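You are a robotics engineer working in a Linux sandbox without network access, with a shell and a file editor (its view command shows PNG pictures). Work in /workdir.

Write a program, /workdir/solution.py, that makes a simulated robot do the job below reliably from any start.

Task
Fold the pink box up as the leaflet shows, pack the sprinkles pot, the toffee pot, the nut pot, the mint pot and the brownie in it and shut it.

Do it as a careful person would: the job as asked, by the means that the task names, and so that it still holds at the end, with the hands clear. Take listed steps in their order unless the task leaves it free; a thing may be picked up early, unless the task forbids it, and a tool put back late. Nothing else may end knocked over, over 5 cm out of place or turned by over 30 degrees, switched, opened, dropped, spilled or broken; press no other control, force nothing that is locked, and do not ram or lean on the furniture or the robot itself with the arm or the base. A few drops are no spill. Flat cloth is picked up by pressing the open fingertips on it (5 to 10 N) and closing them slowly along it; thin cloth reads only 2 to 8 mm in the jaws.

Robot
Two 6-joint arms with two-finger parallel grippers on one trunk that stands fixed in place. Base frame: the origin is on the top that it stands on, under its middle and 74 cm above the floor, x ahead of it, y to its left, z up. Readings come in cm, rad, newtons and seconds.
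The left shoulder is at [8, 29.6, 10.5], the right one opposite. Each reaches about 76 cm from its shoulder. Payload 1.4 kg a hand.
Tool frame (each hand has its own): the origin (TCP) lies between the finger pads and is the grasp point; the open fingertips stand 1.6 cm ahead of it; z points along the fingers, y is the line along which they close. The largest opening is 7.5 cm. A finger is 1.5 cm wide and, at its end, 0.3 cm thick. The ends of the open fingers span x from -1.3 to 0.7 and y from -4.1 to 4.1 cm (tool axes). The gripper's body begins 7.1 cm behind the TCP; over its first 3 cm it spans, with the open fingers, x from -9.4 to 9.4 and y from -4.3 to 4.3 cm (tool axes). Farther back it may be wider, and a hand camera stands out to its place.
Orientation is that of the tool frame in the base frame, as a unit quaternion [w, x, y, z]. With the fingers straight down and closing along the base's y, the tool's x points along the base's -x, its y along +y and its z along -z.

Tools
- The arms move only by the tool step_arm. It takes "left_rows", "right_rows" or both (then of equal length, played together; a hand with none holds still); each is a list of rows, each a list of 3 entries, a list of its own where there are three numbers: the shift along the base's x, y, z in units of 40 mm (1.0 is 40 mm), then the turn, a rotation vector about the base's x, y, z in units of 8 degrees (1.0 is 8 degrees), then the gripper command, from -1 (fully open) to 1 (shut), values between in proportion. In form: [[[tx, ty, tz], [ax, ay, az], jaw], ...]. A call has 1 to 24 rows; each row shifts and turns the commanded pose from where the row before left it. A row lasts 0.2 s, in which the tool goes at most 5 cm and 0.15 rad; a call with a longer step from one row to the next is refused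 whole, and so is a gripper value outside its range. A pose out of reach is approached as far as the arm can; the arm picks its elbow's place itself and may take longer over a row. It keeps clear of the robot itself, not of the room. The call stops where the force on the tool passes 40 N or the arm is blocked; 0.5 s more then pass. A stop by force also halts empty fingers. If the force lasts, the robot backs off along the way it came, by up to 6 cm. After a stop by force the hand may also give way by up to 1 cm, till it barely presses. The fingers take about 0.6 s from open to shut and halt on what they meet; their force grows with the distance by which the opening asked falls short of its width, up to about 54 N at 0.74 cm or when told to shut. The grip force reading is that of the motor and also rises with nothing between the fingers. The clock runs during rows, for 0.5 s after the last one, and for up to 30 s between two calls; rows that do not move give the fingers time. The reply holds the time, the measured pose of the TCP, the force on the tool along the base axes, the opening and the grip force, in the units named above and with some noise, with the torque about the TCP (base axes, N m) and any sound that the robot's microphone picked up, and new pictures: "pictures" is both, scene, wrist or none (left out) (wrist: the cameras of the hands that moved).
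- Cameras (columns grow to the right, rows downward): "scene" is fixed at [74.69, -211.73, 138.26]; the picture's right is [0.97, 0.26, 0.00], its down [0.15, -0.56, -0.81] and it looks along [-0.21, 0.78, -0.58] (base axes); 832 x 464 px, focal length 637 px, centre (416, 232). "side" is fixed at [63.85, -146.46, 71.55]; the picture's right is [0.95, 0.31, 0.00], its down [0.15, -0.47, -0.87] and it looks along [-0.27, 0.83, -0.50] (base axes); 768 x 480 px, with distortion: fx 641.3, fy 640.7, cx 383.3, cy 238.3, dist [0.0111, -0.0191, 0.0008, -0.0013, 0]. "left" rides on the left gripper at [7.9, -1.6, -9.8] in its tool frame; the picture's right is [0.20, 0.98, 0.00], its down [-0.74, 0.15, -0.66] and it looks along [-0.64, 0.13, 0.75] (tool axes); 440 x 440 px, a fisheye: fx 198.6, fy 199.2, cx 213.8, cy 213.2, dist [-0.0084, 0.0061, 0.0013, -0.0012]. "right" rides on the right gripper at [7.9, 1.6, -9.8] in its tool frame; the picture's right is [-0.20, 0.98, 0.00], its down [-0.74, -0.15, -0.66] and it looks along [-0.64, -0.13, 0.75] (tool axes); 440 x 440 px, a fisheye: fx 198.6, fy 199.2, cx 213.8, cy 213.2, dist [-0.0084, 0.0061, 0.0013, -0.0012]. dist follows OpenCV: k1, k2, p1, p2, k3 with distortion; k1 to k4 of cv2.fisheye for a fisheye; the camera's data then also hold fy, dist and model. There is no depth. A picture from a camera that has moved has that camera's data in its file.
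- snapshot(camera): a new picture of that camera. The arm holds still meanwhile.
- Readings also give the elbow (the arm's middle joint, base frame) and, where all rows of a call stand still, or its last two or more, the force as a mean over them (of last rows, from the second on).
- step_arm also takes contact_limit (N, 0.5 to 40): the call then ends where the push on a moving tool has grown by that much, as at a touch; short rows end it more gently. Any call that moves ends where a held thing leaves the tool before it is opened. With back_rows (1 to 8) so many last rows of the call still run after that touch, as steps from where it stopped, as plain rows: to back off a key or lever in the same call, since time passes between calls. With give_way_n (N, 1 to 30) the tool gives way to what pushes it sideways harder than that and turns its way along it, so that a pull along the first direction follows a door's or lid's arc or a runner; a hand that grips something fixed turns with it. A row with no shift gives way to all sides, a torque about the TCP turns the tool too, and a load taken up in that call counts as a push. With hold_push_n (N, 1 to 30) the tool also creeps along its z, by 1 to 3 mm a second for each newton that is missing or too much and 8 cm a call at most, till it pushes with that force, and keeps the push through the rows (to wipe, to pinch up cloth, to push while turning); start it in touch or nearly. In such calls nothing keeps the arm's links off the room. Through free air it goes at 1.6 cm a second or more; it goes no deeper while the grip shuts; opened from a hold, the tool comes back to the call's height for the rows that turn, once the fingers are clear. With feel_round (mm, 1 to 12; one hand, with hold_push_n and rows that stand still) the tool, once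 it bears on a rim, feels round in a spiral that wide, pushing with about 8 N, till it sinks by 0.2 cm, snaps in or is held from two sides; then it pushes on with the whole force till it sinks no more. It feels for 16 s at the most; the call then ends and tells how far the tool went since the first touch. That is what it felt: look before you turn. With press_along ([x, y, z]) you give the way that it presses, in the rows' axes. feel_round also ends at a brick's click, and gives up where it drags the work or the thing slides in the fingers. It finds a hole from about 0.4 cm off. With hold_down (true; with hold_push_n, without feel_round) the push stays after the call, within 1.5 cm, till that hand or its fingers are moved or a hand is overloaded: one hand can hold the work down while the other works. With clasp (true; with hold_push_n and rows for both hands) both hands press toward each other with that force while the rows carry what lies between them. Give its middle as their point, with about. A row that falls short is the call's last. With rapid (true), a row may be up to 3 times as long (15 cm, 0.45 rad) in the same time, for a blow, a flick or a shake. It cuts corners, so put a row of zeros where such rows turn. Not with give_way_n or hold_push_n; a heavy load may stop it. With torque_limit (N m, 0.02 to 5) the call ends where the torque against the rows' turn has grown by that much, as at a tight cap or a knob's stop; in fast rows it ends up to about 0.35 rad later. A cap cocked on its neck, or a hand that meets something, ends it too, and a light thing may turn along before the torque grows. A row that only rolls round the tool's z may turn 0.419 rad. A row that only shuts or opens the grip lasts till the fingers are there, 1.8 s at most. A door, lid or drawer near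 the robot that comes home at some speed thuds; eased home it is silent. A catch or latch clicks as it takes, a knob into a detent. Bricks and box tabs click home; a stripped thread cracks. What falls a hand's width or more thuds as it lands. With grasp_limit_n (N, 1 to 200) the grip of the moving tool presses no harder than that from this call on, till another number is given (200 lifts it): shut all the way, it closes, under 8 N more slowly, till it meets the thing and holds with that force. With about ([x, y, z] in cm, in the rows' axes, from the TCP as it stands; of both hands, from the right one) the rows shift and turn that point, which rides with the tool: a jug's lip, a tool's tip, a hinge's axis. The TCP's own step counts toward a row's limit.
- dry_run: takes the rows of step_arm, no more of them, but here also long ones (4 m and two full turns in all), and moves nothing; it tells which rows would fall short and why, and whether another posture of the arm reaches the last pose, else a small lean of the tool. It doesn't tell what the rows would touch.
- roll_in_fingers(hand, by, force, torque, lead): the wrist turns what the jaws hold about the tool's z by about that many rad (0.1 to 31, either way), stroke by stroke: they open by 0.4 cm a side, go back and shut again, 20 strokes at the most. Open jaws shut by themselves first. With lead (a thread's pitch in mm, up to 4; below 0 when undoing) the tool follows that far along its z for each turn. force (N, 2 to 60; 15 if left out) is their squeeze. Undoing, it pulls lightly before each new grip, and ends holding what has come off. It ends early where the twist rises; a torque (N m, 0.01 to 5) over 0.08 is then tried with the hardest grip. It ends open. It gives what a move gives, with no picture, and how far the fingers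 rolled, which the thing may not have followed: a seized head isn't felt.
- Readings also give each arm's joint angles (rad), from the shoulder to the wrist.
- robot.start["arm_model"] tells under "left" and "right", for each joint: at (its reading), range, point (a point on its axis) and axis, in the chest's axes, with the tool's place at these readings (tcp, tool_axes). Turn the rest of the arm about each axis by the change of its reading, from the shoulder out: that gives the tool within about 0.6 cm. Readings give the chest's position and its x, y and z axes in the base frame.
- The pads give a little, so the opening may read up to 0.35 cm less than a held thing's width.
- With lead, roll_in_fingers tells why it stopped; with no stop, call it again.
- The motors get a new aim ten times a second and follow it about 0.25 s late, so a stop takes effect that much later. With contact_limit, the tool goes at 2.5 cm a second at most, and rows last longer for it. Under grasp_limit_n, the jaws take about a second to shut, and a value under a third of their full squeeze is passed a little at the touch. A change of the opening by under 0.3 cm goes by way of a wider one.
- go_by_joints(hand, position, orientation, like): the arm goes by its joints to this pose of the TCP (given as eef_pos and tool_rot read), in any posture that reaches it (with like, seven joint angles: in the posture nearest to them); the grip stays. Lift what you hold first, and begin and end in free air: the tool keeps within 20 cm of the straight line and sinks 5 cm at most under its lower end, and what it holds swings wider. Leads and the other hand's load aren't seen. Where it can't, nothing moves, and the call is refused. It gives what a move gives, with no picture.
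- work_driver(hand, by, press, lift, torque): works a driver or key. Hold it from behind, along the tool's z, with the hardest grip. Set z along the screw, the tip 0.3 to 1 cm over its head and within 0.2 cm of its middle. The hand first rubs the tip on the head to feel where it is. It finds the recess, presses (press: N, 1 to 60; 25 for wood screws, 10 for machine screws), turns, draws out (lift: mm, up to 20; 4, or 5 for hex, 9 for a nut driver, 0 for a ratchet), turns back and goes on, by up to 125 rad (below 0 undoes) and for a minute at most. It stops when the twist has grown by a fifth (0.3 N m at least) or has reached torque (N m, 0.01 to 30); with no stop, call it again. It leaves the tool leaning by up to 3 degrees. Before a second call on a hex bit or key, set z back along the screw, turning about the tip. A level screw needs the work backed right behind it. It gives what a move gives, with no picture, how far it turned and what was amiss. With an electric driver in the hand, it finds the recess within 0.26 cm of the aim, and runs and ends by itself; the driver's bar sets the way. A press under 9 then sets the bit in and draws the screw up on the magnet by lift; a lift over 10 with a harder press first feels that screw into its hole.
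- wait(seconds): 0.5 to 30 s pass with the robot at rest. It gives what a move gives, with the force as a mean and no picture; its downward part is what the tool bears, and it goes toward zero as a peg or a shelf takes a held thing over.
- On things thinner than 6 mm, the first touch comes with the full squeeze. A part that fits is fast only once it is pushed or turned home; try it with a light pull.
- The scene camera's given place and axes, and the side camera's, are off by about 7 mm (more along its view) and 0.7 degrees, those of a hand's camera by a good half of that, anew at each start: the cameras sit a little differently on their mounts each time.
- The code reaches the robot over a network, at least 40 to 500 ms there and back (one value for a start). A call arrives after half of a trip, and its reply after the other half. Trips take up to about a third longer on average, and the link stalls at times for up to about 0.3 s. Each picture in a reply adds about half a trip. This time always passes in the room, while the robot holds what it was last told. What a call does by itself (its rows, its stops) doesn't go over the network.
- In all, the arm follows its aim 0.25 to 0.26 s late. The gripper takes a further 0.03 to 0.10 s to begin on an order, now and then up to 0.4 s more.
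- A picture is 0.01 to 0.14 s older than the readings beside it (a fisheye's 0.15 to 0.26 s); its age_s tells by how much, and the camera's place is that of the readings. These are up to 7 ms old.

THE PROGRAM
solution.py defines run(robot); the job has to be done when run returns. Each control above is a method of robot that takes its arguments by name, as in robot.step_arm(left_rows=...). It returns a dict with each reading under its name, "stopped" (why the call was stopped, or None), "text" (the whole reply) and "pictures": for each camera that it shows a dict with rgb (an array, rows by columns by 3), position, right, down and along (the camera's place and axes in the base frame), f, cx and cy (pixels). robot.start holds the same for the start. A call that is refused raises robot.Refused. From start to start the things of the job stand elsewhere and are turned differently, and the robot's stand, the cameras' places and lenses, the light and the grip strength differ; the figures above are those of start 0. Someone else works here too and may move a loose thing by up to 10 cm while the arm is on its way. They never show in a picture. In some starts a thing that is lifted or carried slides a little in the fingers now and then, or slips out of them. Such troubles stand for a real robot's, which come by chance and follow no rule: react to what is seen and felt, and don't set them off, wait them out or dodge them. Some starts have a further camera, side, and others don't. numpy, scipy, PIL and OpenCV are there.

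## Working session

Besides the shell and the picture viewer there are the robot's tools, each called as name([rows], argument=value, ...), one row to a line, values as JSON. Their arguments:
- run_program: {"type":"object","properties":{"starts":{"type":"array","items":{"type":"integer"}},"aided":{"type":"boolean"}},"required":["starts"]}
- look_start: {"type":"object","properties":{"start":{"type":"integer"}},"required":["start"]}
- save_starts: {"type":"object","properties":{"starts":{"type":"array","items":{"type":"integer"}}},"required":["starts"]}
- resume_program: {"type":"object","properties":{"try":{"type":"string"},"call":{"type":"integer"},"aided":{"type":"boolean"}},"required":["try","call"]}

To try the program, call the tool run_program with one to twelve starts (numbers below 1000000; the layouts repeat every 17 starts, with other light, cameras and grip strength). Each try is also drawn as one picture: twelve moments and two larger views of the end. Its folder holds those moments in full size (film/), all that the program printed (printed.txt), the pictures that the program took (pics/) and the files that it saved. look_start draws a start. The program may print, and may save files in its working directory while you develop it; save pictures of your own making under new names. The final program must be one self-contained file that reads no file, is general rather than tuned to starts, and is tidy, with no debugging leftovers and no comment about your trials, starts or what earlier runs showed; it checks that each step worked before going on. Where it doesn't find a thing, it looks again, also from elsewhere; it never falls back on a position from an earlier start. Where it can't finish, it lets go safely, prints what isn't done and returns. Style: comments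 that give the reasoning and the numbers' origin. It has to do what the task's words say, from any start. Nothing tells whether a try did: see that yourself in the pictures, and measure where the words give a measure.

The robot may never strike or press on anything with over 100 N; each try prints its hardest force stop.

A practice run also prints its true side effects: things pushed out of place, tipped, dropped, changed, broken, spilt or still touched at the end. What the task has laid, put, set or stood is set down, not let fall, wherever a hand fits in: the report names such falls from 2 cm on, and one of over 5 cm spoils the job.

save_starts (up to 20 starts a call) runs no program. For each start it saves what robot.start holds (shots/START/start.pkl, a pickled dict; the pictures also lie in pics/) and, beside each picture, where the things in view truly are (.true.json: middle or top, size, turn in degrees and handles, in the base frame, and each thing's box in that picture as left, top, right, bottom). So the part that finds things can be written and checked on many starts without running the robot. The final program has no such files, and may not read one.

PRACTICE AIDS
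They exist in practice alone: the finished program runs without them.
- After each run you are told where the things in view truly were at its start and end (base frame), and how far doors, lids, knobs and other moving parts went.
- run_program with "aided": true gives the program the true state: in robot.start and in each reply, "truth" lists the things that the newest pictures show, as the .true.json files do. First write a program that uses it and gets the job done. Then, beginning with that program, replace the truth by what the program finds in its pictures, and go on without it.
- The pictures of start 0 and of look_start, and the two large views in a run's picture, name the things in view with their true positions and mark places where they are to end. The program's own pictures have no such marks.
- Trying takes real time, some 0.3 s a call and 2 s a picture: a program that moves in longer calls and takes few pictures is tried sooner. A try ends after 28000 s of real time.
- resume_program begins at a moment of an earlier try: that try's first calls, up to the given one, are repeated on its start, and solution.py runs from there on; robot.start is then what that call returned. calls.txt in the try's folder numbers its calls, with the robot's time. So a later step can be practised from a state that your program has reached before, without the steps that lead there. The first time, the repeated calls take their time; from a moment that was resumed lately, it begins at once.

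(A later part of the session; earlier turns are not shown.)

run_program(starts=[34,36,37,38,40,41,42,43,44,45,46,47], aided=true)

```text
start 34: the program ran to its end; ended at 1546 s after 687 calls; force stops 0; side effects: none; picture: runs/076_start34/film.png
truly, at the start (base frame, cm): pink box middle [26.3, -39.1, 0.2], turned 55.0 degrees; sprinkles pot middle [42.8, -24.3, 1.4], turned -168.0 degrees; pink box inside top [26.2, -39.0, 0.3], turned 55.0 degrees; toffee pot middle [24.5, -3.5, 1.4], turned -76.0 degrees; nut pot middle [48.5, -54.1, 1.4], turned 12.0 degrees; mint pot middle [44.2, -69.0, 1.4], turned -23.0 degrees; brownie middle [56.0, -42.5, 1.2], turned -126.0 degrees; pink box left side middle [19.8, -48.2, 0.2], turned to 0.0 degrees (shut 90.0, open 0.0); pink box left back ear middle [10.3, -41.5, 0.2], turned to 0.0 degrees (shut 90.0, open 0.0); pink box left front ear middle [29.4, -55.0, 0.2], turned to -0.0 degrees (shut 90.0, open 0.0); black shaft seal middle [28.3, 15.6, 0.7], turned -43.0 degrees; pink box back wall middle [16.7, -32.3, 0.2], turned to -0.0 degrees (shut 90.0, open 0.0); pink box front wall middle [35.9, -45.8, 0.2], turned to -0.0 degrees (shut 90.0, open 0.0); pink box wall top middle [38.2, -47.5, 0.2], turned to -0.0 degrees (shut 90.0, open 0.0); pink box left lid wing middle [1.4, -33.9, 0.2], turned to 0.0 degrees (shut 90.0, open 0.0); pink box inner wall middle [40.6, -49.2, 0.2], turned to -0.0 degrees (shut 90.0, open 0.0)
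truly, at the end (base frame, cm): pink box middle [32.5, -37.0, 0.2], turned 32.0 degrees; sprinkles pot middle [31.1, -43.1, 1.7], turned 119.0 degrees; pink box inside top [32.4, -36.8, 0.3], turned 32.0 degrees; toffee pot middle [25.8, -34.6, 1.7], turned 162.0 degrees; nut pot middle [37.8, -38.9, 1.7], turned -6.0 degrees; mint pot middle [33.0, -31.1, 1.7], turned -53.0 degrees; brownie middle [31.9, -36.6, 1.5], turned -107.0 degrees; pink box lid middle [32.1, -36.3, 6.1], turned to 87.1 degrees (shut 90.0, open 0.0); pink box lid flap middle [36.7, -43.7, 4.9], turned to 90.8 degrees (shut 90.0, open 0.0); pink box wall top middle [37.2, -44.5, 5.3], turned to 78.1 degrees (shut 90.0, open 0.0); pink box left lid wing middle [25.3, -41.1, 4.2], turned to 87.8 degrees (shut 90.0, open 0.0); pink box right lid wing middle [39.2, -32.4, 4.2], turned to 91.6 degrees (shut 90.0, open 0.0); pink box left side middle [25.1, -41.6, 2.7], turned to 89.5 degrees (shut 90.0, open 0.0); pink box inner wall middle [37.0, -44.2, 2.9], turned to 101.0 degrees (shut 90.0, open 0.0); pink box right side middle [39.8, -32.4, 2.7], turned to 89.4 degrees (shut 90.0, open 0.0); pink box back wall middle [27.6, -29.1, 2.7], turned to 87.1 degrees (shut 90.0, open 0.0)
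truly, parts that move: pink box left side turns from 90 (shut) to 0 (open) degrees: 0 at the start, -0.1 to 137.5 on the way, 89.5 at the end; pink box left back ear turns from 90 (shut) to 0 (open) degrees: 0 at the start, -6 to 171.7 on the way, 89.5 at the end; pink box left front ear turns from 90 (shut) to 0 (open) degrees: -0 at the start, -6.7 to 172 on the way, 89.6 at the end; pink box back wall turns from 90 (shut) to 0 (open) degrees: -0 at the start, -2.2 to 90.5 on the way, 87.1 at the end; pink box front wall turns from 90 (shut) to 0 (open) degrees: -0 at the start, -0 to 90.8 on the way, 89.6 at the end; pink box wall top turns from 90 (shut) to 0 (open) degrees: -0 at the start, -0 to 90 on the way, 78.1 at the end; pink box left lid wing turns from 90 (shut) to 0 (open) degrees: 0 at the start, 0 to 158.1 on the way, 87.8 at the end; pink box inner wall turns from 90 (shut) to 0 (open) degrees: -0 at the start, -0 to 111.2 on the way, 101 at the end
ABORT GiveUp('the box is not to be seen')

start 36: the program ran to its end; ended at 218 s after 102 calls; force stops 0; side effects: none; picture: runs/076_start36/film.png
truly, at the start (base frame, cm): pink box middle [30.5, -24.3, 0.2], turned 56.0 degrees; sprinkles pot middle [34.8, -53.0, 1.4], turned -60.0 degrees; pink box inside top [30.4, -24.2, 0.3], turned 56.0 degrees; toffee pot middle [22.9, 6.5, 1.4], turned 92.0 degrees; nut pot middle [63.5, -57.9, 1.4], turned -28.0 degrees; mint pot middle [49.3, -52.5, 1.4], turned 53.0 degrees; brownie middle [54.3, -47.4, 1.2], turned 122.0 degrees; black shaft seal middle [28.3, 15.6, 0.7], turned -43.0 degrees; pink box left side middle [24.2, -33.5, 0.2], turned to 0.0 degrees (shut 90.0, open 0.0); pink box left front ear middle [33.9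, -40.2, 0.2], turned to -0.0 degrees (shut 90.0, open 0.0); pink box left back ear middle [14.6, -26.9, 0.2], turned to 0.0 degrees (shut 90.0, open 0.0); pink box front wall middle [40.2, -30.9, 0.2], turned to -0.0 degrees (shut 90.0, open 0.0); pink box right lid wing middle [17.1, -2.7, 0.2], turned to 0.0 degrees (shut 90.0, open 0.0); pink box wall top middle [42.6, -32.6, 0.2], turned to -0.0 degrees (shut 90.0, open 0.0); pink box inner wall middle [44.9, -34.2, 0.2], turned to 0.0 degrees (shut 90.0, open 0.0); pink box left lid wing middle [5.6, -19.5, 0.2], turned to 0.0 degrees (shut 90.0, open 0.0)
truly, at the end (base frame, cm): pink box middle [30.5, -24.3, 0.2], turned 56.0 degrees; sprinkles pot middle [56.2, -38.6, 1.4], turned -32.0 degrees; pink box inside top [30.4, -24.2, 0.3], turned 56.0 degrees; toffee pot middle [22.9, 6.5, 1.4], turned 92.0 degrees; nut pot middle [63.5, -57.9, 1.4], turned -28.0 degrees; mint pot middle [57.5, -38.9, 4.1], turned 34.0 degrees; brownie middle [54.3, -47.4, 1.2], turned 122.0 degrees; black shaft seal middle [28.3, 15.6, 0.7], turned -43.0 degrees; pink box right lid wing middle [17.1, -2.7, 0.2], turned to 0.0 degrees (shut 90.0, open 0.0); pink box lid flap middle [2.8, -5.2, 0.2], turned to 0.0 degrees (shut 90.0, open 0.0); pink box lid middle [11.6, -11.3, 0.2], turned to 0.0 degrees (shut 90.0, open 0.0); pink box right back ear middle [27.2, -8.5, 0.2], turned to 0.0 degrees (shut 90.0, open 0.0); pink box back wall middle [20.9, -17.7, 0.2], turned to -0.0 degrees (shut 90.0, open 0.0); pink box left lid wing middle [5.6, -19.5, 0.2], turned to 0.0 degrees (shut 90.0, open 0.0); pink box left back ear middle [14.6, -26.9, 0.2], turned to 0.0 degrees (shut 90.0, open 0.0); pink box right side middle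 [36.9, -15.0, 0.2], turned to 0.0 degrees (shut 90.0, open 0.0)
truly, parts that move: pink box left side turns from 90 (shut) to 0 (open) degrees: 0 at the start, 0 to 0 on the way, 0 at the end; pink box left front ear turns from 90 (shut) to 0 (open) degrees: -0 at the start, -0 to -0 on the way, -0 at the end; pink box left back ear turns from 90 (shut) to 0 (open) degrees: 0 at the start, 0 to 0 on the way, 0 at the end; pink box front wall turns from 90 (shut) to 0 (open) degrees: -0 at the start, -0 to -0 on the way, -0 at the end; pink box right lid wing turns from 90 (shut) to 0 (open) degrees: 0 at the start, 0 to 0 on the way, 0 at the end; pink box wall top turns from 90 (shut) to 0 (open) degrees: -0 at the start, -0 to -0 on the way, -0 at the end; pink box inner wall turns from 90 (shut) to 0 (open) degrees: 0 at the start, 0 to 0 on the way, 0 at the end; pink box left lid wing turns from 90 (shut) to 0 (open) degrees: 0 at the start, 0 to 0 on the way, 0 at the end
ABORT GiveUp('not all five things are to be seen')

start 37: the program ran to its end; ended at 1497 s after 673 calls; force stops 0; side effects: kit box is still touched; picture: runs/076_start37/film.png
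truly, at the start (base frame, cm): pink box middle [28.0, -39.6, 0.2], turned 65.0 degrees; sprinkles pot middle [63.9, -45.2, 1.4], turned -133.0 degrees; pink box inside top [27.8, -39.6, 0.3], turned 65.0 degrees; toffee pot middle [25.9, -4.9, 1.4], turned -165.0 degrees; nut pot middle [50.9, -29.2, 1.4], turned 129.0 degrees; mint pot middle [53.1, -51.7, 1.4], turned 152.0 degrees; brownie middle [54.9, -60.0, 1.2], turned -46.0 degrees; pink box left side middle [23.2, -49.8, 0.2], turned to 0.0 degrees (shut 90.0, open 0.0); pink box left back ear middle [12.6, -44.8, 0.2], turned to 0.0 degrees (shut 90.0, open 0.0); black shaft seal middle [28.3, 15.6, 0.7], turned -43.0 degrees; pink box left front ear middle [33.8, -54.8, 0.2], turned to -0.0 degrees (shut 90.0, open 0.0); pink box back wall middle [17.4, -34.6, 0.2], turned to -0.0 degrees (shut 90.0, open 0.0); pink box left lid wing middle [2.6, -39.0, 0.2], turned to 0.0 degrees (shut 90.0, open 0.0); pink box front wall middle [38.6, -44.6, 0.2], turned to -0.0 degrees (shut 90.0, open 0.0); pink box lid middle [7.2, -29.9, 0.2], turned to 0.0 degrees (shut 90.0, open 0.0); pink box wall top middle [41.2, -45.9, 0.2], turned to -0.0 degrees (shut 90.0, open 0.0)
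truly, at the end (base frame, cm): pink box middle [20.0, -36.1, 3.1], turned -35.0 degrees; sprinkles pot middle [20.9, -42.5, 3.6], turned 152.0 degrees; pink box inside top [20.1, -36.0, 3.2], turned -35.0 degrees; toffee pot middle [34.8, -26.4, 2.9], turned -138.0 degrees; nut pot middle [15.0, -37.2, 5.9], turned -18.0 degrees; mint pot middle [30.7, -29.7, 2.6], turned -2.0 degrees; brownie middle [22.6, -34.0, 4.1], turned 103.0 degrees; pink box left side middle [13.8, -31.6, 8.0], turned to 88.6 degrees (shut 90.0, open 0.0); pink box wall top middle [16.3, -44.1, 8.5], turned to 77.8 degrees (shut 90.0, open 0.0); pink box left back ear middle [21.4, -25.3, 6.8], turned to 75.8 degrees (shut 90.0, open 0.0); pink box inner wall middle [15.9, -43.4, 6.1], turned to 101.2 degrees (shut 90.0, open 0.0); pink box left front ear middle [11.2, -40.5, 7.7], turned to 89.7 degrees (shut 90.0, open 0.0); pink box front wall middle [15.5, -44.0, 6.0], turned to 89.6 degrees (shut 90.0, open 0.0); pink box right side middle [27.5, -41.3, 3.0], turned to 88.5 degrees (shut 90.0, open 0.0); pink box right front ear middle [20.2, -46.9, 4.4], turned to 89.9 degrees (shut 90.0, open 0.0); pink box back wall middle [26.6, -26.5, 2.6], turned to 3.0 degrees (shut 90.0, open 0.0)
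truly, parts that move: pink box left side turns from 90 (shut) to 0 (open) degrees: 0 at the start, -0.1 to 138.2 on the way, 88.6 at the end; pink box left back ear turns from 90 (shut) to 0 (open) degrees: 0 at the start, -7 to 170.5 on the way, 75.8 at the end; pink box left front ear turns from 90 (shut) to 0 (open) degrees: -0 at the start, -7.8 to 172 on the way, 89.7 at the end; pink box back wall turns from 90 (shut) to 0 (open) degrees: -0 at the start, -16.2 to 57.3 on the way, 3 at the end; pink box left lid wing turns from 90 (shut) to 0 (open) degrees: 0 at the start, 0 to 163.9 on the way, 88.1 at the end; pink box front wall turns from 90 (shut) to 0 (open) degrees: -0 at the start, -0 to 90.7 on the way, 89.6 at the end; pink box lid turns from 90 (shut) to 0 (open) degrees: 0 at the start, -3.3 to 14.4 on the way, -0.4 at the end; pink box wall top turns from 90 (shut) to 0 (open) degrees: -0 at the start, -0 to 86.9 on the way, 77.8 at the end
ABORT GiveUp('the box is not to be seen')

start 38: the program ran to its end; ended at 1498 s after 754 calls; force stops 1, the hardest at 48 N; side effects: none; picture: runs/076_start38/film.png
truly, at the start (base frame, cm): pink box middle [21.2, -21.1, 0.2], turned 47.0 degrees; sprinkles pot middle [50.4, -45.2, 1.4], turned 98.0 degrees; pink box inside top [21.1, -21.0, 0.3], turned 47.0 degrees; toffee pot middle [18.2, 1.6, 1.4], turned 178.0 degrees; nut pot middle [37.9, -56.3, 1.4], turned -170.0 degrees; mint pot middle [43.0, -49.7, 1.4], turned -138.0 degrees; brownie middle [51.9, -26.7, 1.2], turned 58.0 degrees; pink box left front ear middle [22.2, -37.3, 0.2], turned to -0.0 degrees (shut 90.0, open 0.0); pink box left side middle [13.6, -29.4, 0.2], turned to 0.0 degrees (shut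 90.0, open 0.0); pink box inner wall middle [34.0, -33.0, 0.2], turned to 0.0 degrees (shut 90.0, open 0.0); pink box wall top middle [31.9, -31.0, 0.2], turned to -0.0 degrees (shut 90.0, open 0.0); pink box front wall middle [29.8, -29.1, 0.2], turned to -0.0 degrees (shut 90.0, open 0.0); black shaft seal middle [21.2, 22.6, 0.7], turned -43.0 degrees; box leaflet middle [39.5, 4.2, 13.3], turned -37.0 degrees; pink box left back ear middle [5.0, -21.5, 0.2], turned to 0.0 degrees (shut 90.0, open 0.0); pink box right front ear middle [37.4, -20.9, 0.2], turned to -0.0 degrees (shut 90.0, open 0.0)
truly, at the end (base frame, cm): pink box middle [33.0, -37.0, 0.2], turned 32.0 degrees; sprinkles pot middle [37.7, -38.4, 1.7], turned -169.0 degrees; pink box inside top [32.9, -36.9, 0.3], turned 32.0 degrees; toffee pot middle [33.6, -30.7, 1.7], turned 67.0 degrees; nut pot middle [32.2, -42.8, 1.7], turned 134.0 degrees; mint pot middle [27.1, -35.3, 1.7], turned -167.0 degrees; brownie middle [32.7, -37.3, 1.5], turned 76.0 degrees; pink box lid middle [32.6, -36.4, 5.6], turned to 90.4 degrees (shut 90.0, open 0.0); pink box wall top middle [37.7, -44.5, 5.3], turned to 77.8 degrees (shut 90.0, open 0.0); pink box right lid wing middle [39.8, -32.4, 3.6], turned to 88.9 degrees (shut 90.0, open 0.0); pink box left lid wing middle [25.8, -41.2, 3.6], turned to 88.1 degrees (shut 90.0, open 0.0); pink box lid flap middle [37.3, -43.8, 3.8], turned to 88.9 degrees (shut 90.0, open 0.0); pink box right side middle [40.3, -32.4, 2.7], turned to 89.4 degrees (shut 90.0, open 0.0); pink box back wall middle [28.0, -29.2, 2.7], turned to 87.3 degrees (shut 90.0, open 0.0); pink box left side middle [25.7, -41.7, 2.7], turned to 89.4 degrees (shut 90.0, open 0.0); pink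 box inner wall middle [37.5, -44.2, 2.9], turned to 101.3 degrees (shut 90.0, open 0.0)
truly, parts that move: pink box left front ear turns from 90 (shut) to 0 (open) degrees: -0 at the start, -8.1 to 172 on the way, 89.6 at the end; pink box left side turns from 90 (shut) to 0 (open) degrees: 0 at the start, -0.1 to 138.3 on the way, 89.4 at the end; pink box inner wall turns from 90 (shut) to 0 (open) degrees: 0 at the start, 0 to 111.2 on the way, 101.3 at the end; pink box wall top turns from 90 (shut) to 0 (open) degrees: -0 at the start, -0 to 88.7 on the way, 77.8 at the end; pink box front wall turns from 90 (shut) to 0 (open) degrees: -0 at the start, -0 to 90.7 on the way, 89.6 at the end; pink box left back ear turns from 90 (shut) to 0 (open) degrees: 0 at the start, -7.2 to 171.8 on the way, 89.4 at the end; pink box right front ear turns from 90 (shut) to 0 (open) degrees: -0 at the start, -7.7 to 172 on the way, 89.6 at the end; pink box right side turns from 90 (shut) to 0 (open) degrees: 0 at the start, -0.2 to 138.2 on the way, 89.4 at the end

start 40: the program ran to its end; ended at 1302 s after 677 calls; force stops 0; side effects: none; picture: runs/076_start40/film.png
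truly, at the start (base frame, cm): pink box middle [26.8, -35.0, 0.2], turned 29.0 degrees; sprinkles pot middle [69.1, -41.8, 1.4], turned 131.0 degrees; pink box inside top [26.7, -34.9, 0.3], turned 29.0 degrees; toffee pot middle [23.9, 0.9, 1.4], turned 123.0 degrees; nut pot middle [61.3, -36.6, 1.4], turned -108.0 degrees; mint pot middle [58.0, -59.2, 1.4], turned 119.0 degrees; brownie middle [47.4, -53.4, 1.2], turned 48.0 degrees; pink box left front ear middle [22.8, -50.7, 0.2], turned to -0.0 degrees (shut 90.0, open 0.0); pink box left side middle [17.0, -40.5, 0.2], turned to 0.0 degrees (shut 90.0, open 0.0); black shaft seal middle [28.3, 15.6, 0.7], turned -43.0 degrees; pink box front wall middle [32.5, -45.2, 0.2], turned to -0.0 degrees (shut 90.0, open 0.0); pink box wall top middle [34.0, -47.7, 0.2], turned to -0.0 degrees (shut 90.0, open 0.0); pink box inner wall middle [35.4, -50.2, 0.2], turned to 0.0 degrees (shut 90.0, open 0.0); pink box left back ear middle [11.3, -30.3, 0.2], turned to 0.0 degrees (shut 90.0, open 0.0); pink box back wall middle [21.0, -24.8, 0.2], turned to -0.0 degrees (shut 90.0, open 0.0); pink box right front ear middle [42.3, -39.8, 0.2], turned to -0.0 degrees (shut 90.0, open 0.0)
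truly, at the end (base frame, cm): pink box middle [33.1, -36.7, 0.2], turned 29.0 degrees; sprinkles pot middle [31.7, -42.4, 1.7], turned 53.0 degrees; pink box inside top [33.0, -36.5, 0.3], turned 29.0 degrees; toffee pot middle [27.4, -35.8, 1.7], turned 36.0 degrees; nut pot middle [34.9, -31.9, 1.7], turned -165.0 degrees; mint pot middle [38.2, -38.6, 1.7], turned 119.0 degrees; brownie middle [32.6, -36.4, 1.5], turned 69.0 degrees; pink box wall top middle [37.4, -44.4, 5.3], turned to 83.4 degrees (shut 90.0, open 0.0); pink box right side middle [40.7, -32.4, 2.7], turned to 88.8 degrees (shut 90.0, open 0.0); pink box inner wall middle [37.2, -44.1, 2.8], turned to 95.7 degrees (shut 90.0, open 0.0); pink box left side middle [25.5, -40.9, 2.7], turned to 88.9 degrees (shut 90.0, open 0.0); pink box front wall middle [37.6, -44.7, 2.7], turned to 89.5 degrees (shut 90.0, open 0.0); pink box right back ear middle [34.0, -26.2, 2.8], turned to 92.7 degrees (shut 90.0, open 0.0); pink box left back ear middle [23.8, -31.9, 2.8], turned to 93.0 degrees (shut 90.0, open 0.0); pink box right front ear middle [42.4, -41.6, 2.8], turned to 89.8 degrees (shut 90.0, open 0.0); pink box back wall middle [27.6, -26.9, 1.7], turned to 37.5 degrees (shut 90.0, open 0.0)
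truly, parts that move: pink box left front ear turns from 90 (shut) to 0 (open) degrees: -0 at the start, -10 to 172 on the way, 89.6 at the end; pink box left side turns from 90 (shut) to 0 (open) degrees: 0 at the start, -0.1 to 138.5 on the way, 88.9 at the end; pink box front wall turns from 90 (shut) to 0 (open) degrees: -0 at the start, -0 to 90.7 on the way, 89.5 at the end; pink box wall top turns from 90 (shut) to 0 (open) degrees: -0 at the start, -0 to 90.8 on the way, 83.4 at the end; pink box inner wall turns from 90 (shut) to 0 (open) degrees: 0 at the start, 0 to 111 on the way, 95.7 at the end; pink box left back ear turns from 90 (shut) to 0 (open) degrees: 0 at the start, -9.1 to 171.9 on the way, 93 at the end; pink box back wall turns from 90 (shut) to 0 (open) degrees: -0 at the start, -2.1 to 56.4 on the way, 37.5 at the end; pink box right front ear turns from 90 (shut) to 0 (open) degrees: -0 at the start, -10.2 to 172 on the way, 89.8 at the end

start 41: the program ran to its end; ended at 1576 s after 662 calls; force stops 0; side effects: none; picture: runs/076_start41/film.png
truly, at the start (base frame, cm): pink box middle [25.7, -34.1, 0.2], turned 55.0 degrees; sprinkles pot middle [46.0, -63.7, 1.4], turned -59.0 degrees; pink box inside top [25.5, -34.0, 0.3], turned 55.0 degrees; toffee pot middle [13.7, 2.0, 1.4], turned 96.0 degrees; nut pot middle [36.8, -59.5, 1.4], turned 80.0 degrees; mint pot middle [44.5, -53.8, 1.4], turned -53.0 degrees; brownie middle [60.7, -49.4, 1.2], turned -48.0 degrees; pink box left side middle [19.3, -43.4, 0.2], turned to 0.0 degrees (shut 90.0, open 0.0); pink box left front ear middle [29.0, -50.0, 0.2], turned to -0.0 degrees (shut 90.0, open 0.0); black shaft seal middle [28.3, 15.6, 0.7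], turned -43.0 degrees; pink box left back ear middle [9.7, -36.7, 0.2], turned to 0.0 degrees (shut 90.0, open 0.0); pink box front wall middle [35.3, -40.8, 0.2], turned to -0.0 degrees (shut 90.0, open 0.0); pink box wall top middle [37.7, -42.5, 0.2], turned to -0.0 degrees (shut 90.0, open 0.0); pink box back wall middle [16.0, -27.5, 0.2], turned to -0.0 degrees (shut 90.0, open 0.0); pink box inner wall middle [40.0, -44.1, 0.2], turned to 0.0 degrees (shut 90.0, open 0.0); pink box left lid wing middle [0.7, -29.3, 0.2], turned to 0.0 degrees (shut 90.0, open 0.0)
truly, at the end (base frame, cm): pink box middle [32.5, -37.1, 0.2], turned 32.0 degrees; sprinkles pot middle [38.3, -38.5, 1.7], turned -88.0 degrees; pink box inside top [32.4, -37.0, 0.3], turned 32.0 degrees; toffee pot middle [26.1, -34.6, 1.7], turned -38.0 degrees; nut pot middle [31.4, -42.8, 1.7], turned 48.0 degrees; mint pot middle [33.6, -31.4, 1.7], turned -58.0 degrees; brownie middle [32.5, -36.6, 1.5], turned -10.0 degrees; pink box wall top middle [37.2, -44.6, 5.3], turned to 79.0 degrees (shut 90.0, open 0.0); pink box lid middle [25.8, -26.6, 12.3], turned to 48.9 degrees (shut 90.0, open 0.0); pink box right side middle [39.8, -32.5, 2.7], turned to 89.6 degrees (shut 90.0, open 0.0); pink box inner wall middle [37.0, -44.3, 2.9], turned to 100.1 degrees (shut 90.0, open 0.0); pink box right lid wing middle [33.7, -24.0, 12.6], turned to 92.5 degrees (shut 90.0, open 0.0); pink box lid flap middle [27.2, -28.8, 20.8], turned to 90.6 degrees (shut 90.0, open 0.0); pink box left side middle [25.2, -41.8, 2.7], turned to 89.7 degrees (shut 90.0, open 0.0); pink box left lid wing middle [20.0, -32.7, 12.6], turned to 89.9 degrees (shut 90.0, open 0.0); pink box front wall middle [37.4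, -44.9, 2.7], turned to 89.6 degrees (shut 90.0, open 0.0)
truly, parts that move: pink box left side turns from 90 (shut) to 0 (open) degrees: 0 at the start, -0.1 to 137.7 on the way, 89.7 at the end; pink box left front ear turns from 90 (shut) to 0 (open) degrees: -0 at the start, -7 to 172 on the way, 89.6 at the end; pink box left back ear turns from 90 (shut) to 0 (open) degrees: 0 at the start, -6.3 to 172 on the way, 89.4 at the end; pink box front wall turns from 90 (shut) to 0 (open) degrees: -0 at the start, -0 to 90.8 on the way, 89.6 at the end; pink box wall top turns from 90 (shut) to 0 (open) degrees: -0 at the start, -0 to 93.9 on the way, 79 at the end; pink box back wall turns from 90 (shut) to 0 (open) degrees: -0 at the start, -3.1 to 90.6 on the way, 43.9 at the end; pink box inner wall turns from 90 (shut) to 0 (open) degrees: 0 at the start, 0 to 108.1 on the way, 100.1 at the end; pink box left lid wing turns from 90 (shut) to 0 (open) degrees: 0 at the start, 0 to 162.9 on the way, 89.9 at the end

start 42: the program ran to its end; ended at 1399 s after 700 calls; force stops 0; side effects: none; picture: runs/076_start42/film.png
truly, at the start (base frame, cm): pink box middle [24.2, -37.0, 0.2], turned 58.0 degrees; sprinkles pot middle [55.9, -40.4, 1.4], turned 70.0 degrees; pink box inside top [24.1, -36.9, 0.3], turned 58.0 degrees; toffee pot middle [26.2, -2.6, 1.4], turned 29.0 degrees; nut pot middle [48.3, -53.3, 1.4], turned -91.0 degrees; mint pot middle [58.1, -55.6, 1.4], turned -99.0 degrees; brownie middle [43.2, -24.4, 1.2], turned 114.0 degrees; pink box left side middle [18.2, -46.5, 0.2], turned to 0.0 degrees (shut 90.0, open 0.0); pink box left front ear middle [28.2, -52.8, 0.2], turned to -0.0 degrees (shut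 90.0, open 0.0); black shaft seal middle [28.3, 15.6, 0.7], turned -43.0 degrees; pink box left back ear middle [8.3, -40.3, 0.2], turned to 0.0 degrees (shut 90.0, open 0.0); pink box front wall middle [34.1, -43.3, 0.2], turned to -0.0 degrees (shut 90.0, open 0.0); pink box wall top middle [36.6, -44.8, 0.2], turned to -0.0 degrees (shut 90.0, open 0.0); pink box back wall middle [14.3, -30.8, 0.2], turned to -0.0 degrees (shut 90.0, open 0.0); pink box inner wall middle [39.0, -46.3, 0.2], turned to -0.0 degrees (shut 90.0, open 0.0); pink box left lid wing middle [-0.9, -33.3, 0.2], turned to 0.0 degrees (shut 90.0, open 0.0)
truly, at the end (base frame, cm): pink box middle [31.3, -36.5, 0.2], turned 33.0 degrees; sprinkles pot middle [36.4, -38.2, 1.7], turned 45.0 degrees; pink box inside top [31.2, -36.4, 0.3], turned 33.0 degrees; toffee pot middle [24.6, -34.0, 1.7], turned -52.0 degrees; nut pot middle [30.0, -42.7, 1.7], turned -167.0 degrees; mint pot middle [31.7, -30.3, 1.7], turned 171.0 degrees; brownie middle [30.6, -36.2, 1.5], turned 77.0 degrees; pink box lid middle [31.0, -36.2, 5.2], turned to 90.1 degrees (shut 90.0, open 0.0); pink box wall top middle [36.0, -44.0, 5.3], turned to 78.5 degrees (shut 90.0, open 0.0); pink box right lid wing middle [38.2, -32.0, 3.2], turned to 87.9 degrees (shut 90.0, open 0.0); pink box left lid wing middle [24.2, -40.9, 3.2], turned to 87.9 degrees (shut 90.0, open 0.0); pink box right side middle [38.6, -31.9, 2.7], turned to 89.2 degrees (shut 90.0, open 0.0); pink box back wall middle [26.4, -28.8, 2.7], turned to 90.5 degrees (shut 90.0, open 0.0); pink box inner wall middle [35.8, -43.7, 2.9], turned to 100.6 degrees (shut 90.0, open 0.0); pink box left side middle [23.9, -41.2, 2.7], turned to 89.3 degrees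 (shut 90.0, open 0.0); pink box front wall middle [36.2, -44.3, 2.7], turned to 89.6 degrees (shut 90.0, open 0.0)
truly, parts that move: pink box left side turns from 90 (shut) to 0 (open) degrees: 0 at the start, -0.2 to 138.1 on the way, 89.3 at the end; pink box left front ear turns from 90 (shut) to 0 (open) degrees: -0 at the start, -9 to 172 on the way, 89.6 at the end; pink box left back ear turns from 90 (shut) to 0 (open) degrees: 0 at the start, -8.4 to 171.9 on the way, 92.1 at the end; pink box front wall turns from 90 (shut) to 0 (open) degrees: -0 at the start, -0 to 90.7 on the way, 89.6 at the end; pink box wall top turns from 90 (shut) to 0 (open) degrees: -0 at the start, -0 to 90.9 on the way, 78.5 at the end; pink box back wall turns from 90 (shut) to 0 (open) degrees: -0 at the start, -11.1 to 90.5 on the way, 90.5 at the end; pink box inner wall turns from 90 (shut) to 0 (open) degrees: -0 at the start, -0 to 109 on the way, 100.6 at the end; pink box left lid wing turns from 90 (shut) to 0 (open) degrees: 0 at the start, 0 to 157.4 on the way, 87.9 at the end

start 43: the program ran to its end; ended at 1413 s after 723 calls; force stops 0; side effects: none; picture: runs/076_start43/film.png
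truly, at the start (base frame, cm): pink box middle [27.6, -28.6, 0.2], turned 55.0 degrees; sprinkles pot middle [55.1, -45.6, 1.4], turned -38.0 degrees; pink box inside top [27.5, -28.5, 0.3], turned 55.0 degrees; toffee pot middle [20.1, 0.4, 1.4], turned -152.0 degrees; nut pot middle [35.6, -57.5, 1.4], turned 55.0 degrees; mint pot middle [42.3, -67.2, 1.4], turned -33.0 degrees; brownie middle [63.3, -55.0, 1.2], turned 154.0 degrees; black shaft seal middle [28.3, 15.6, 0.7], turned -43.0 degrees; pink box left side middle [21.1, -37.8, 0.2], turned to 0.0 degrees (shut 90.0, open 0.0); pink box left front ear middle [30.8, -44.5, 0.2], turned to -0.0 degrees (shut 90.0, open 0.0); pink box left back ear middle [11.6, -31.0, 0.2], turned to 0.0 degrees (shut 90.0, open 0.0); pink box front wall middle [37.2, -35.3, 0.2], turned to -0.0 degrees (shut 90.0, open 0.0); pink box wall top middle [39.6, -37.0, 0.2], turned to -0.0 degrees (shut 90.0, open 0.0); pink box inner wall middle [41.9, -38.6, 0.2], turned to 0.0 degrees (shut 90.0, open 0.0); pink box back wall middle [18.0, -21.8, 0.2], turned to -0.0 degrees (shut 90.0, open 0.0); pink box left lid wing middle [2.7, -23.6, 0.2], turned to 0.0 degrees (shut 90.0, open 0.0)
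truly, at the end (base frame, cm): pink box middle [31.3, -36.4, 0.2], turned 32.0 degrees; sprinkles pot middle [36.5, -37.3, 1.7], turned -78.0 degrees; pink box inside top [31.3, -36.2, 0.3], turned 32.0 degrees; toffee pot middle [25.3, -34.1, 1.7], turned 96.0 degrees; nut pot middle [30.6, -40.8, 1.7], turned -29.0 degrees; mint pot middle [32.4, -30.7, 1.7], turned -56.0 degrees; brownie middle [31.3, -35.9, 1.5], turned 167.0 degrees; pink box lid middle [31.0, -35.7, 5.4], turned to 91.5 degrees (shut 90.0, open 0.0); pink box wall top middle [36.0, -43.9, 5.3], turned to 77.5 degrees (shut 90.0, open 0.0); pink box right lid wing middle [38.2, -31.7, 3.4], turned to 87.9 degrees (shut 90.0, open 0.0); pink box lid flap middle [35.6, -43.2, 3.5], turned to 88.0 degrees (shut 90.0, open 0.0); pink box left lid wing middle [24.2, -40.4, 3.4], turned to 88.7 degrees (shut 90.0, open 0.0); pink box right side middle [38.7, -31.8, 2.7], turned to 89.5 degrees (shut 90.0, open 0.0); pink box inner wall middle [35.8, -43.6, 2.9], turned to 101.5 degrees (shut 90.0, open 0.0); pink box left side middle [24.0, -40.9, 2.7], turned to 89.7 degrees (shut 90.0, open 0.0); pink box back wall middle [26.5, -28.5, 2.7], turned to 87.4 degrees (shut 90.0, open 0.0)
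truly, parts that move: pink box left side turns from 90 (shut) to 0 (open) degrees: 0 at the start, -0.1 to 136.9 on the way, 89.7 at the end; pink box left front ear turns from 90 (shut) to 0 (open) degrees: -0 at the start, -5.3 to 172 on the way, 89.6 at the end; pink box left back ear turns from 90 (shut) to 0 (open) degrees: 0 at the start, -5 to 172 on the way, 89.5 at the end; pink box front wall turns from 90 (shut) to 0 (open) degrees: -0 at the start, -0 to 90.7 on the way, 89.6 at the end; pink box wall top turns from 90 (shut) to 0 (open) degrees: -0 at the start, -0 to 89.4 on the way, 77.5 at the end; pink box inner wall turns from 90 (shut) to 0 (open) degrees: 0 at the start, 0 to 111 on the way, 101.5 at the end; pink box back wall turns from 90 (shut) to 0 (open) degrees: -0 at the start, -9.2 to 90.4 on the way, 87.4 at the end; pink box left lid wing turns from 90 (shut) to 0 (open) degrees: 0 at the start, 0 to 164.9 on the way, 88.7 at the end

start 44: the program ran to its end; ended at 1468 s after 698 calls; force stops 0; side effects: none; picture: runs/076_start44/film.png
truly, at the start (base frame, cm): pink box middle [24.4, -39.4, 0.2], turned 50.0 degrees; sprinkles pot middle [62.1, -66.4, 1.4], turned -49.0 degrees; pink box inside top [24.3, -39.3, 0.3], turned 50.0 degrees; toffee pot middle [19.6, 0.2, 1.4], turned -134.0 degrees; nut pot middle [47.2, -52.9, 1.4], turned -135.0 degrees; mint pot middle [50.6, -38.4, 1.4], turned 155.0 degrees; brownie middle [61.9, -39.0, 1.2], turned -82.0 degrees; pink box left side middle [17.1, -48.0, 0.2], turned to 0.0 degrees (shut 90.0, open 0.0); pink box left front ear middle [26.1, -55.6, 0.2], turned to -0.0 degrees (shut 90.0, open 0.0); pink box left back ear middle [8.3, -40.4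, 0.2], turned to 0.0 degrees (shut 90.0, open 0.0); black shaft seal middle [28.3, 15.6, 0.7], turned -43.0 degrees; pink box front wall middle [33.4, -47.0, 0.2], turned to -0.0 degrees (shut 90.0, open 0.0); pink box wall top middle [35.6, -48.9, 0.2], turned to -0.0 degrees (shut 90.0, open 0.0); pink box back wall middle [15.5, -31.8, 0.2], turned to -0.0 degrees (shut 90.0, open 0.0); pink box inner wall middle [37.7, -50.7, 0.2], turned to -0.0 degrees (shut 90.0, open 0.0); pink box left lid wing middle [0.1, -32.2, 0.2], turned to 0.0 degrees (shut 90.0, open 0.0)
truly, at the end (base frame, cm): pink box middle [33.0, -35.8, 0.2], turned 33.0 degrees; sprinkles pot middle [32.7, -41.2, 1.7], turned -93.0 degrees; pink box inside top [32.9, -35.7, 0.3], turned 33.0 degrees; toffee pot middle [27.1, -33.6, 1.7], turned -170.0 degrees; nut pot middle [38.6, -37.0, 1.7], turned -147.0 degrees; mint pot middle [33.5, -28.1, 1.7], turned 107.0 degrees; brownie middle [32.8, -35.4, 1.5], turned -103.0 degrees; pink box wall top middle [37.8, -43.2, 5.3], turned to 78.6 degrees (shut 90.0, open 0.0); pink box lid middle [26.1, -25.0, 12.3], turned to 46.4 degrees (shut 90.0, open 0.0); pink box right lid wing middle [34.0, -22.3, 12.7], turned to 91.1 degrees (shut 90.0, open 0.0); pink box lid flap middle [27.2, -26.8, 21.0], turned to 88.9 degrees (shut 90.0, open 0.0); pink box right side middle [40.3, -31.1, 2.7], turned to 89.0 degrees (shut 90.0, open 0.0); pink box inner wall middle [37.6, -42.9, 2.9], turned to 100.4 degrees (shut 90.0, open 0.0); pink box left lid wing middle [20.3, -31.1, 12.7], turned to 90.3 degrees (shut 90.0, open 0.0); pink box left side middle [25.7, -40.5, 2.7], turned to 89.0 degrees (shut 90.0, open 0.0); pink box front wall middle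 [38.0, -43.5, 2.7], turned to 89.6 degrees (shut 90.0, open 0.0)
truly, parts that move: pink box left side turns from 90 (shut) to 0 (open) degrees: 0 at the start, 0 to 137.7 on the way, 89 at the end; pink box left front ear turns from 90 (shut) to 0 (open) degrees: -0 at the start, -8.8 to 172 on the way, 89.6 at the end; pink box left back ear turns from 90 (shut) to 0 (open) degrees: 0 at the start, -7.8 to 172 on the way, 88.5 at the end; pink box front wall turns from 90 (shut) to 0 (open) degrees: -0 at the start, -0 to 90.7 on the way, 89.6 at the end; pink box wall top turns from 90 (shut) to 0 (open) degrees: -0 at the start, -0 to 94.4 on the way, 78.6 at the end; pink box back wall turns from 90 (shut) to 0 (open) degrees: -0 at the start, -2.5 to 90.4 on the way, 86.9 at the end; pink box inner wall turns from 90 (shut) to 0 (open) degrees: -0 at the start, -0 to 110.7 on the way, 100.4 at the end; pink box left lid wing turns from 90 (shut) to 0 (open) degrees: 0 at the start, 0 to 164.6 on the way, 90.3 at the end

start 45: the program ran to its end; ended at 1429 s after 755 calls; force stops 0; side effects: none; picture: runs/076_start45/film.png
truly, at the start (base frame, cm): pink box middle [25.6, -36.6, 0.2], turned 42.0 degrees; sprinkles pot middle [46.2, -58.3, 1.4], turned -21.0 degrees; pink box inside top [25.5, -36.4, 0.3], turned 42.0 degrees; toffee pot middle [23.2, -4.7, 1.4], turned -68.0 degrees; nut pot middle [49.8, -38.4, 1.4], turned -44.0 degrees; mint pot middle [58.8, -67.3, 1.4], turned 92.0 degrees; brownie middle [62.3, -38.6, 1.2], turned 147.0 degrees; pink box left front ear middle [25.1, -52.8, 0.2], turned to -0.0 degrees (shut 90.0, open 0.0); pink box left side middle [17.2, -44.1, 0.2], turned to 0.0 degrees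 (shut 90.0, open 0.0); black shaft seal middle [28.3, 15.6, 0.7], turned -43.0 degrees; pink box left back ear middle [9.5, -35.4, 0.2], turned to 0.0 degrees (shut 90.0, open 0.0); pink box front wall middle [33.4, -45.3, 0.2], turned to -0.0 degrees (shut 90.0, open 0.0); pink box wall top middle [35.4, -47.5, 0.2], turned to -0.0 degrees (shut 90.0, open 0.0); pink box inner wall middle [37.3, -49.6, 0.2], turned to 0.0 degrees (shut 90.0, open 0.0); pink box back wall middle [17.8, -27.8, 0.2], turned to -0.0 degrees (shut 90.0, open 0.0); pink box left lid wing middle [2.5, -26.1, 0.2], turned to 0.0 degrees (shut 90.0, open 0.0)
truly, at the end (base frame, cm): pink box middle [30.6, -38.0, 0.2], turned 31.0 degrees; sprinkles pot middle [36.3, -39.8, 1.7], turned -48.0 degrees; pink box inside top [30.6, -37.8, 0.3], turned 31.0 degrees; toffee pot middle [24.1, -35.4, 1.7], turned -170.0 degrees; nut pot middle [31.0, -31.6, 1.7], turned -91.0 degrees; mint pot middle [29.1, -43.4, 1.7], turned -9.0 degrees; brownie middle [30.2, -37.6, 1.5], turned 166.0 degrees; pink box lid middle [30.3, -37.4, 5.3], turned to 92.3 degrees (shut 90.0, open 0.0); pink box wall top middle [35.3, -45.5, 5.3], turned to 86.1 degrees (shut 90.0, open 0.0); pink box right lid wing middle [37.5, -33.3, 3.3], turned to 88.4 degrees (shut 90.0, open 0.0); pink box left lid wing middle [23.4, -41.9, 3.3], turned to 88.4 degrees (shut 90.0, open 0.0); pink box back wall middle [25.8, -30.0, 2.7], turned to 87.5 degrees (shut 90.0, open 0.0); pink box right side middle [38.0, -33.5, 2.7], turned to 91.1 degrees (shut 90.0, open 0.0); pink box left side middle [23.2, -42.5, 2.7], turned to 89.6 degrees (shut 90.0, open 0.0); pink box inner wall middle [35.1, -45.2, 2.8], turned to 93.1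 degrees (shut 90.0, open 0.0); pink box right back ear middle [30.9, -27.4, 2.6], turned to 89.5 degrees (shut 90.0, open 0.0)
truly, parts that move: pink box left front ear turns from 90 (shut) to 0 (open) degrees: -0 at the start, -6.6 to 172 on the way, 89.6 at the end; pink box left side turns from 90 (shut) to 0 (open) degrees: 0 at the start, 0 to 137.7 on the way, 89.6 at the end; pink box left back ear turns from 90 (shut) to 0 (open) degrees: 0 at the start, -6.2 to 172 on the way, 89.5 at the end; pink box front wall turns from 90 (shut) to 0 (open) degrees: -0 at the start, -0 to 90.7 on the way, 89.5 at the end; pink box wall top turns from 90 (shut) to 0 (open) degrees: -0 at the start, -0 to 88.2 on the way, 86.1 at the end; pink box inner wall turns from 90 (shut) to 0 (open) degrees: 0 at the start, 0 to 109.1 on the way, 93.1 at the end; pink box back wall turns from 90 (shut) to 0 (open) degrees: -0 at the start, -3 to 90.5 on the way, 87.5 at the end; pink box left lid wing turns from 90 (shut) to 0 (open) degrees: 0 at the start, 0 to 163.9 on the way, 88.4 at the end

start 46: the program ran to its end; ended at 1719 s after 749 calls; force stops 1, the hardest at 44 N; side effects: none; picture: runs/076_start46/film.png
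truly, at the start (base frame, cm): pink box middle [30.0, -38.1, 0.2], turned 73.0 degrees; sprinkles pot middle [46.1, -47.8, 1.7], turned 45.0 degrees; pink box inside top [29.8, -38.1, 0.3], turned 73.0 degrees; toffee pot middle [17.3, 2.8, 1.4], turned 23.0 degrees; nut pot middle [62.6, -33.1, 1.4], turned 45.0 degrees; mint pot middle [60.1, -40.7, 1.4], turned 120.0 degrees; brownie middle [47.4, -22.8, 1.2], turned 31.0 degrees; pink box left back ear middle [15.5, -45.3, 0.2], turned to 0.0 degrees (shut 90.0, open 0.0); pink box left side middle [26.6, -48.8, 0.2], turned to 0.0 degrees (shut 90.0, open 0.0); black shaft seal middle [28.3, 15.6, 0.7], turned -43.0 degrees; pink box left lid wing middle [4.7, -41.0, 0.2], turned to 0.0 degrees (shut 90.0, open 0.0); pink box back wall middle [18.8, -34.6, 0.2], turned to -0.0 degrees (shut 90.0, open 0.0); pink box left front ear middle [37.9, -52.3, 0.2], turned to 0.0 degrees (shut 90.0, open 0.0); pink box lid middle [8.1, -31.3, 0.2], turned to -0.0 degrees (shut 90.0, open 0.0); pink box front wall middle [41.2, -41.6, 0.2], turned to -0.0 degrees (shut 90.0, open 0.0); pink box wall top middle [43.9, -42.4, 0.2], turned to -0.0 degrees (shut 90.0, open 0.0)
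truly, at the end (base frame, cm): pink box middle [32.6, -38.1, 0.2], turned 30.0 degrees; sprinkles pot middle [37.9, -38.8, 1.7], turned 51.0 degrees; pink box inside top [32.5, -37.9, 0.3], turned 30.0 degrees; toffee pot middle [26.1, -35.2, 1.7], turned -124.0 degrees; nut pot middle [32.8, -31.8, 1.7], turned 49.0 degrees; mint pot middle [31.2, -44.0, 1.7], turned 63.0 degrees; brownie middle [31.8, -37.8, 1.5], turned -18.0 degrees; pink box lid middle [32.2, -37.4, 4.9], turned to 94.3 degrees (shut 90.0, open 0.0); pink box wall top middle [37.0, -45.7, 5.3], turned to 84.3 degrees (shut 90.0, open 0.0); pink box right lid wing middle [39.4, -33.6, 2.9], turned to 91.8 degrees (shut 90.0, open 0.0); pink box left lid wing middle [25.2, -41.8, 2.9], turned to 89.3 degrees (shut 90.0, open 0.0); pink box right side middle [40.1, -33.8, 2.7], turned to 89.7 degrees (shut 90.0, open 0.0); pink box back wall middle [28.0, -30.0, 2.7], turned to 87.8 degrees (shut 90.0, open 0.0); pink box left side middle [25.0, -42.4, 2.7], turned to 89.7 degrees (shut 90.0, open 0.0); pink box inner wall middle [36.8, -45.4, 2.8], turned to 94.9 degrees (shut 90.0, open 0.0); pink box front wall middle [37.1, -46.0, 2.7], turned to 89.5 degrees (shut 90.0, open 0.0)
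truly, parts that move: pink box left back ear turns from 90 (shut) to 0 (open) degrees: 0 at the start, -6.3 to 172 on the way, 90.2 at the end; pink box left side turns from 90 (shut) to 0 (open) degrees: 0 at the start, -0.2 to 137.8 on the way, 89.7 at the end; pink box left lid wing turns from 90 (shut) to 0 (open) degrees: 0 at the start, 0 to 161.4 on the way, 89.3 at the end; pink box back wall turns from 90 (shut) to 0 (open) degrees: -0 at the start, -5.7 to 90.6 on the way, 87.8 at the end; pink box left front ear turns from 90 (shut) to 0 (open) degrees: 0 at the start, -7.2 to 172 on the way, 89.6 at the end; pink box lid turns from 90 (shut) to 0 (open) degrees: -0 at the start, -2.3 to 94.3 on the way, 94.3 at the end; pink box front wall turns from 90 (shut) to 0 (open) degrees: -0 at the start, -0 to 90.8 on the way, 89.5 at the end; pink box wall top turns from 90 (shut) to 0 (open) degrees: -0 at the start, -0 to 93.8 on the way, 84.3 at the end

start 47: the program ran to its end; ended at 1749 s after 781 calls; force stops 0; side effects: none; picture: runs/076_start47/film.png
truly, at the start (base frame, cm): pink box middle [26.5, -34.3, 0.2], turned 55.0 degrees; sprinkles pot middle [38.9, -18.6, 1.4], turned 65.0 degrees; pink box inside top [26.4, -34.2, 0.3], turned 55.0 degrees; toffee pot middle [12.1, -3.4, 1.4], turned -96.0 degrees; nut pot middle [50.3, -65.3, 1.4], turned -105.0 degrees; mint pot middle [65.8, -45.8, 1.4], turned 54.0 degrees; brownie middle [52.0, -52.4, 1.2], turned 161.0 degrees; pink box left side middle [20.2, -43.6, 0.2], turned to 0.0 degrees (shut 90.0, open 0.0); pink box left front ear middle [29.8, -50.2, 0.2], turned to -0.0 degrees (shut 90.0, open 0.0); black shaft seal middle [28.3, 15.6, 0.7],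 turned -43.0 degrees; pink box left back ear middle [10.6, -36.9, 0.2], turned to 0.0 degrees (shut 90.0, open 0.0); pink box front wall middle [36.2, -41.0, 0.2], turned to -0.0 degrees (shut 90.0, open 0.0); pink box wall top middle [38.6, -42.6, 0.2], turned to -0.0 degrees (shut 90.0, open 0.0); pink box back wall middle [16.9, -27.7, 0.2], turned to -0.0 degrees (shut 90.0, open 0.0); pink box inner wall middle [40.9, -44.3, 0.2], turned to 0.0 degrees (shut 90.0, open 0.0); pink box left lid wing middle [1.6, -29.5, 0.2], turned to 0.0 degrees (shut 90.0, open 0.0)
truly, at the end (base frame, cm): pink box middle [34.1, -37.4, 0.2], turned 35.0 degrees; sprinkles pot middle [27.6, -34.9, 1.7], turned 56.0 degrees; pink box inside top [34.0, -37.3, 0.3], turned 35.0 degrees; toffee pot middle [33.6, -30.4, 1.7], turned 130.0 degrees; nut pot middle [39.3, -38.7, 1.7], turned -139.0 degrees; mint pot middle [33.1, -43.6, 1.7], turned -27.0 degrees; brownie middle [33.3, -37.4, 1.5], turned 165.0 degrees; pink box lid middle [33.7, -36.9, 5.3], turned to 91.9 degrees (shut 90.0, open 0.0); pink box wall top middle [39.2, -44.7, 5.3], turned to 89.3 degrees (shut 90.0, open 0.0); pink box left lid wing middle [27.2, -41.9, 3.3], turned to 91.1 degrees (shut 90.0, open 0.0); pink box right lid wing middle [40.6, -32.4, 3.3], turned to 90.9 degrees (shut 90.0, open 0.0); pink box lid flap middle [38.7, -44.0, 3.3], turned to 87.7 degrees (shut 90.0, open 0.0); pink box inner wall middle [39.0, -44.4, 2.7], turned to 89.9 degrees (shut 90.0, open 0.0); pink box right side middle [41.2, -32.4, 2.7], turned to 89.6 degrees (shut 90.0, open 0.0); pink box left side middle [27.0, -42.4, 2.7], turned to 89.6 degrees (shut 90.0, open 0.0); pink box back wall middle [28.8, -29.9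, 2.7], turned to 87.5 degrees (shut 90.0, open 0.0)
truly, parts that move: pink box left side turns from 90 (shut) to 0 (open) degrees: 0 at the start, -0.1 to 137.5 on the way, 89.6 at the end; pink box left front ear turns from 90 (shut) to 0 (open) degrees: -0 at the start, -8.1 to 172 on the way, 89.6 at the end; pink box left back ear turns from 90 (shut) to 0 (open) degrees: 0 at the start, -7.2 to 172 on the way, 89.4 at the end; pink box front wall turns from 90 (shut) to 0 (open) degrees: -0 at the start, -0 to 90.7 on the way, 89.4 at the end; pink box wall top turns from 90 (shut) to 0 (open) degrees: -0 at the start, -0 to 91.1 on the way, 89.3 at the end; pink box back wall turns from 90 (shut) to 0 (open) degrees: -0 at the start, -2.4 to 90.5 on the way, 87.5 at the end; pink box inner wall turns from 90 (shut) to 0 (open) degrees: 0 at the start, 0 to 111 on the way, 89.9 at the end; pink box left lid wing turns from 90 (shut) to 0 (open) degrees: 0 at the start, 0 to 164.6 on the way, 91.1 at the end
```

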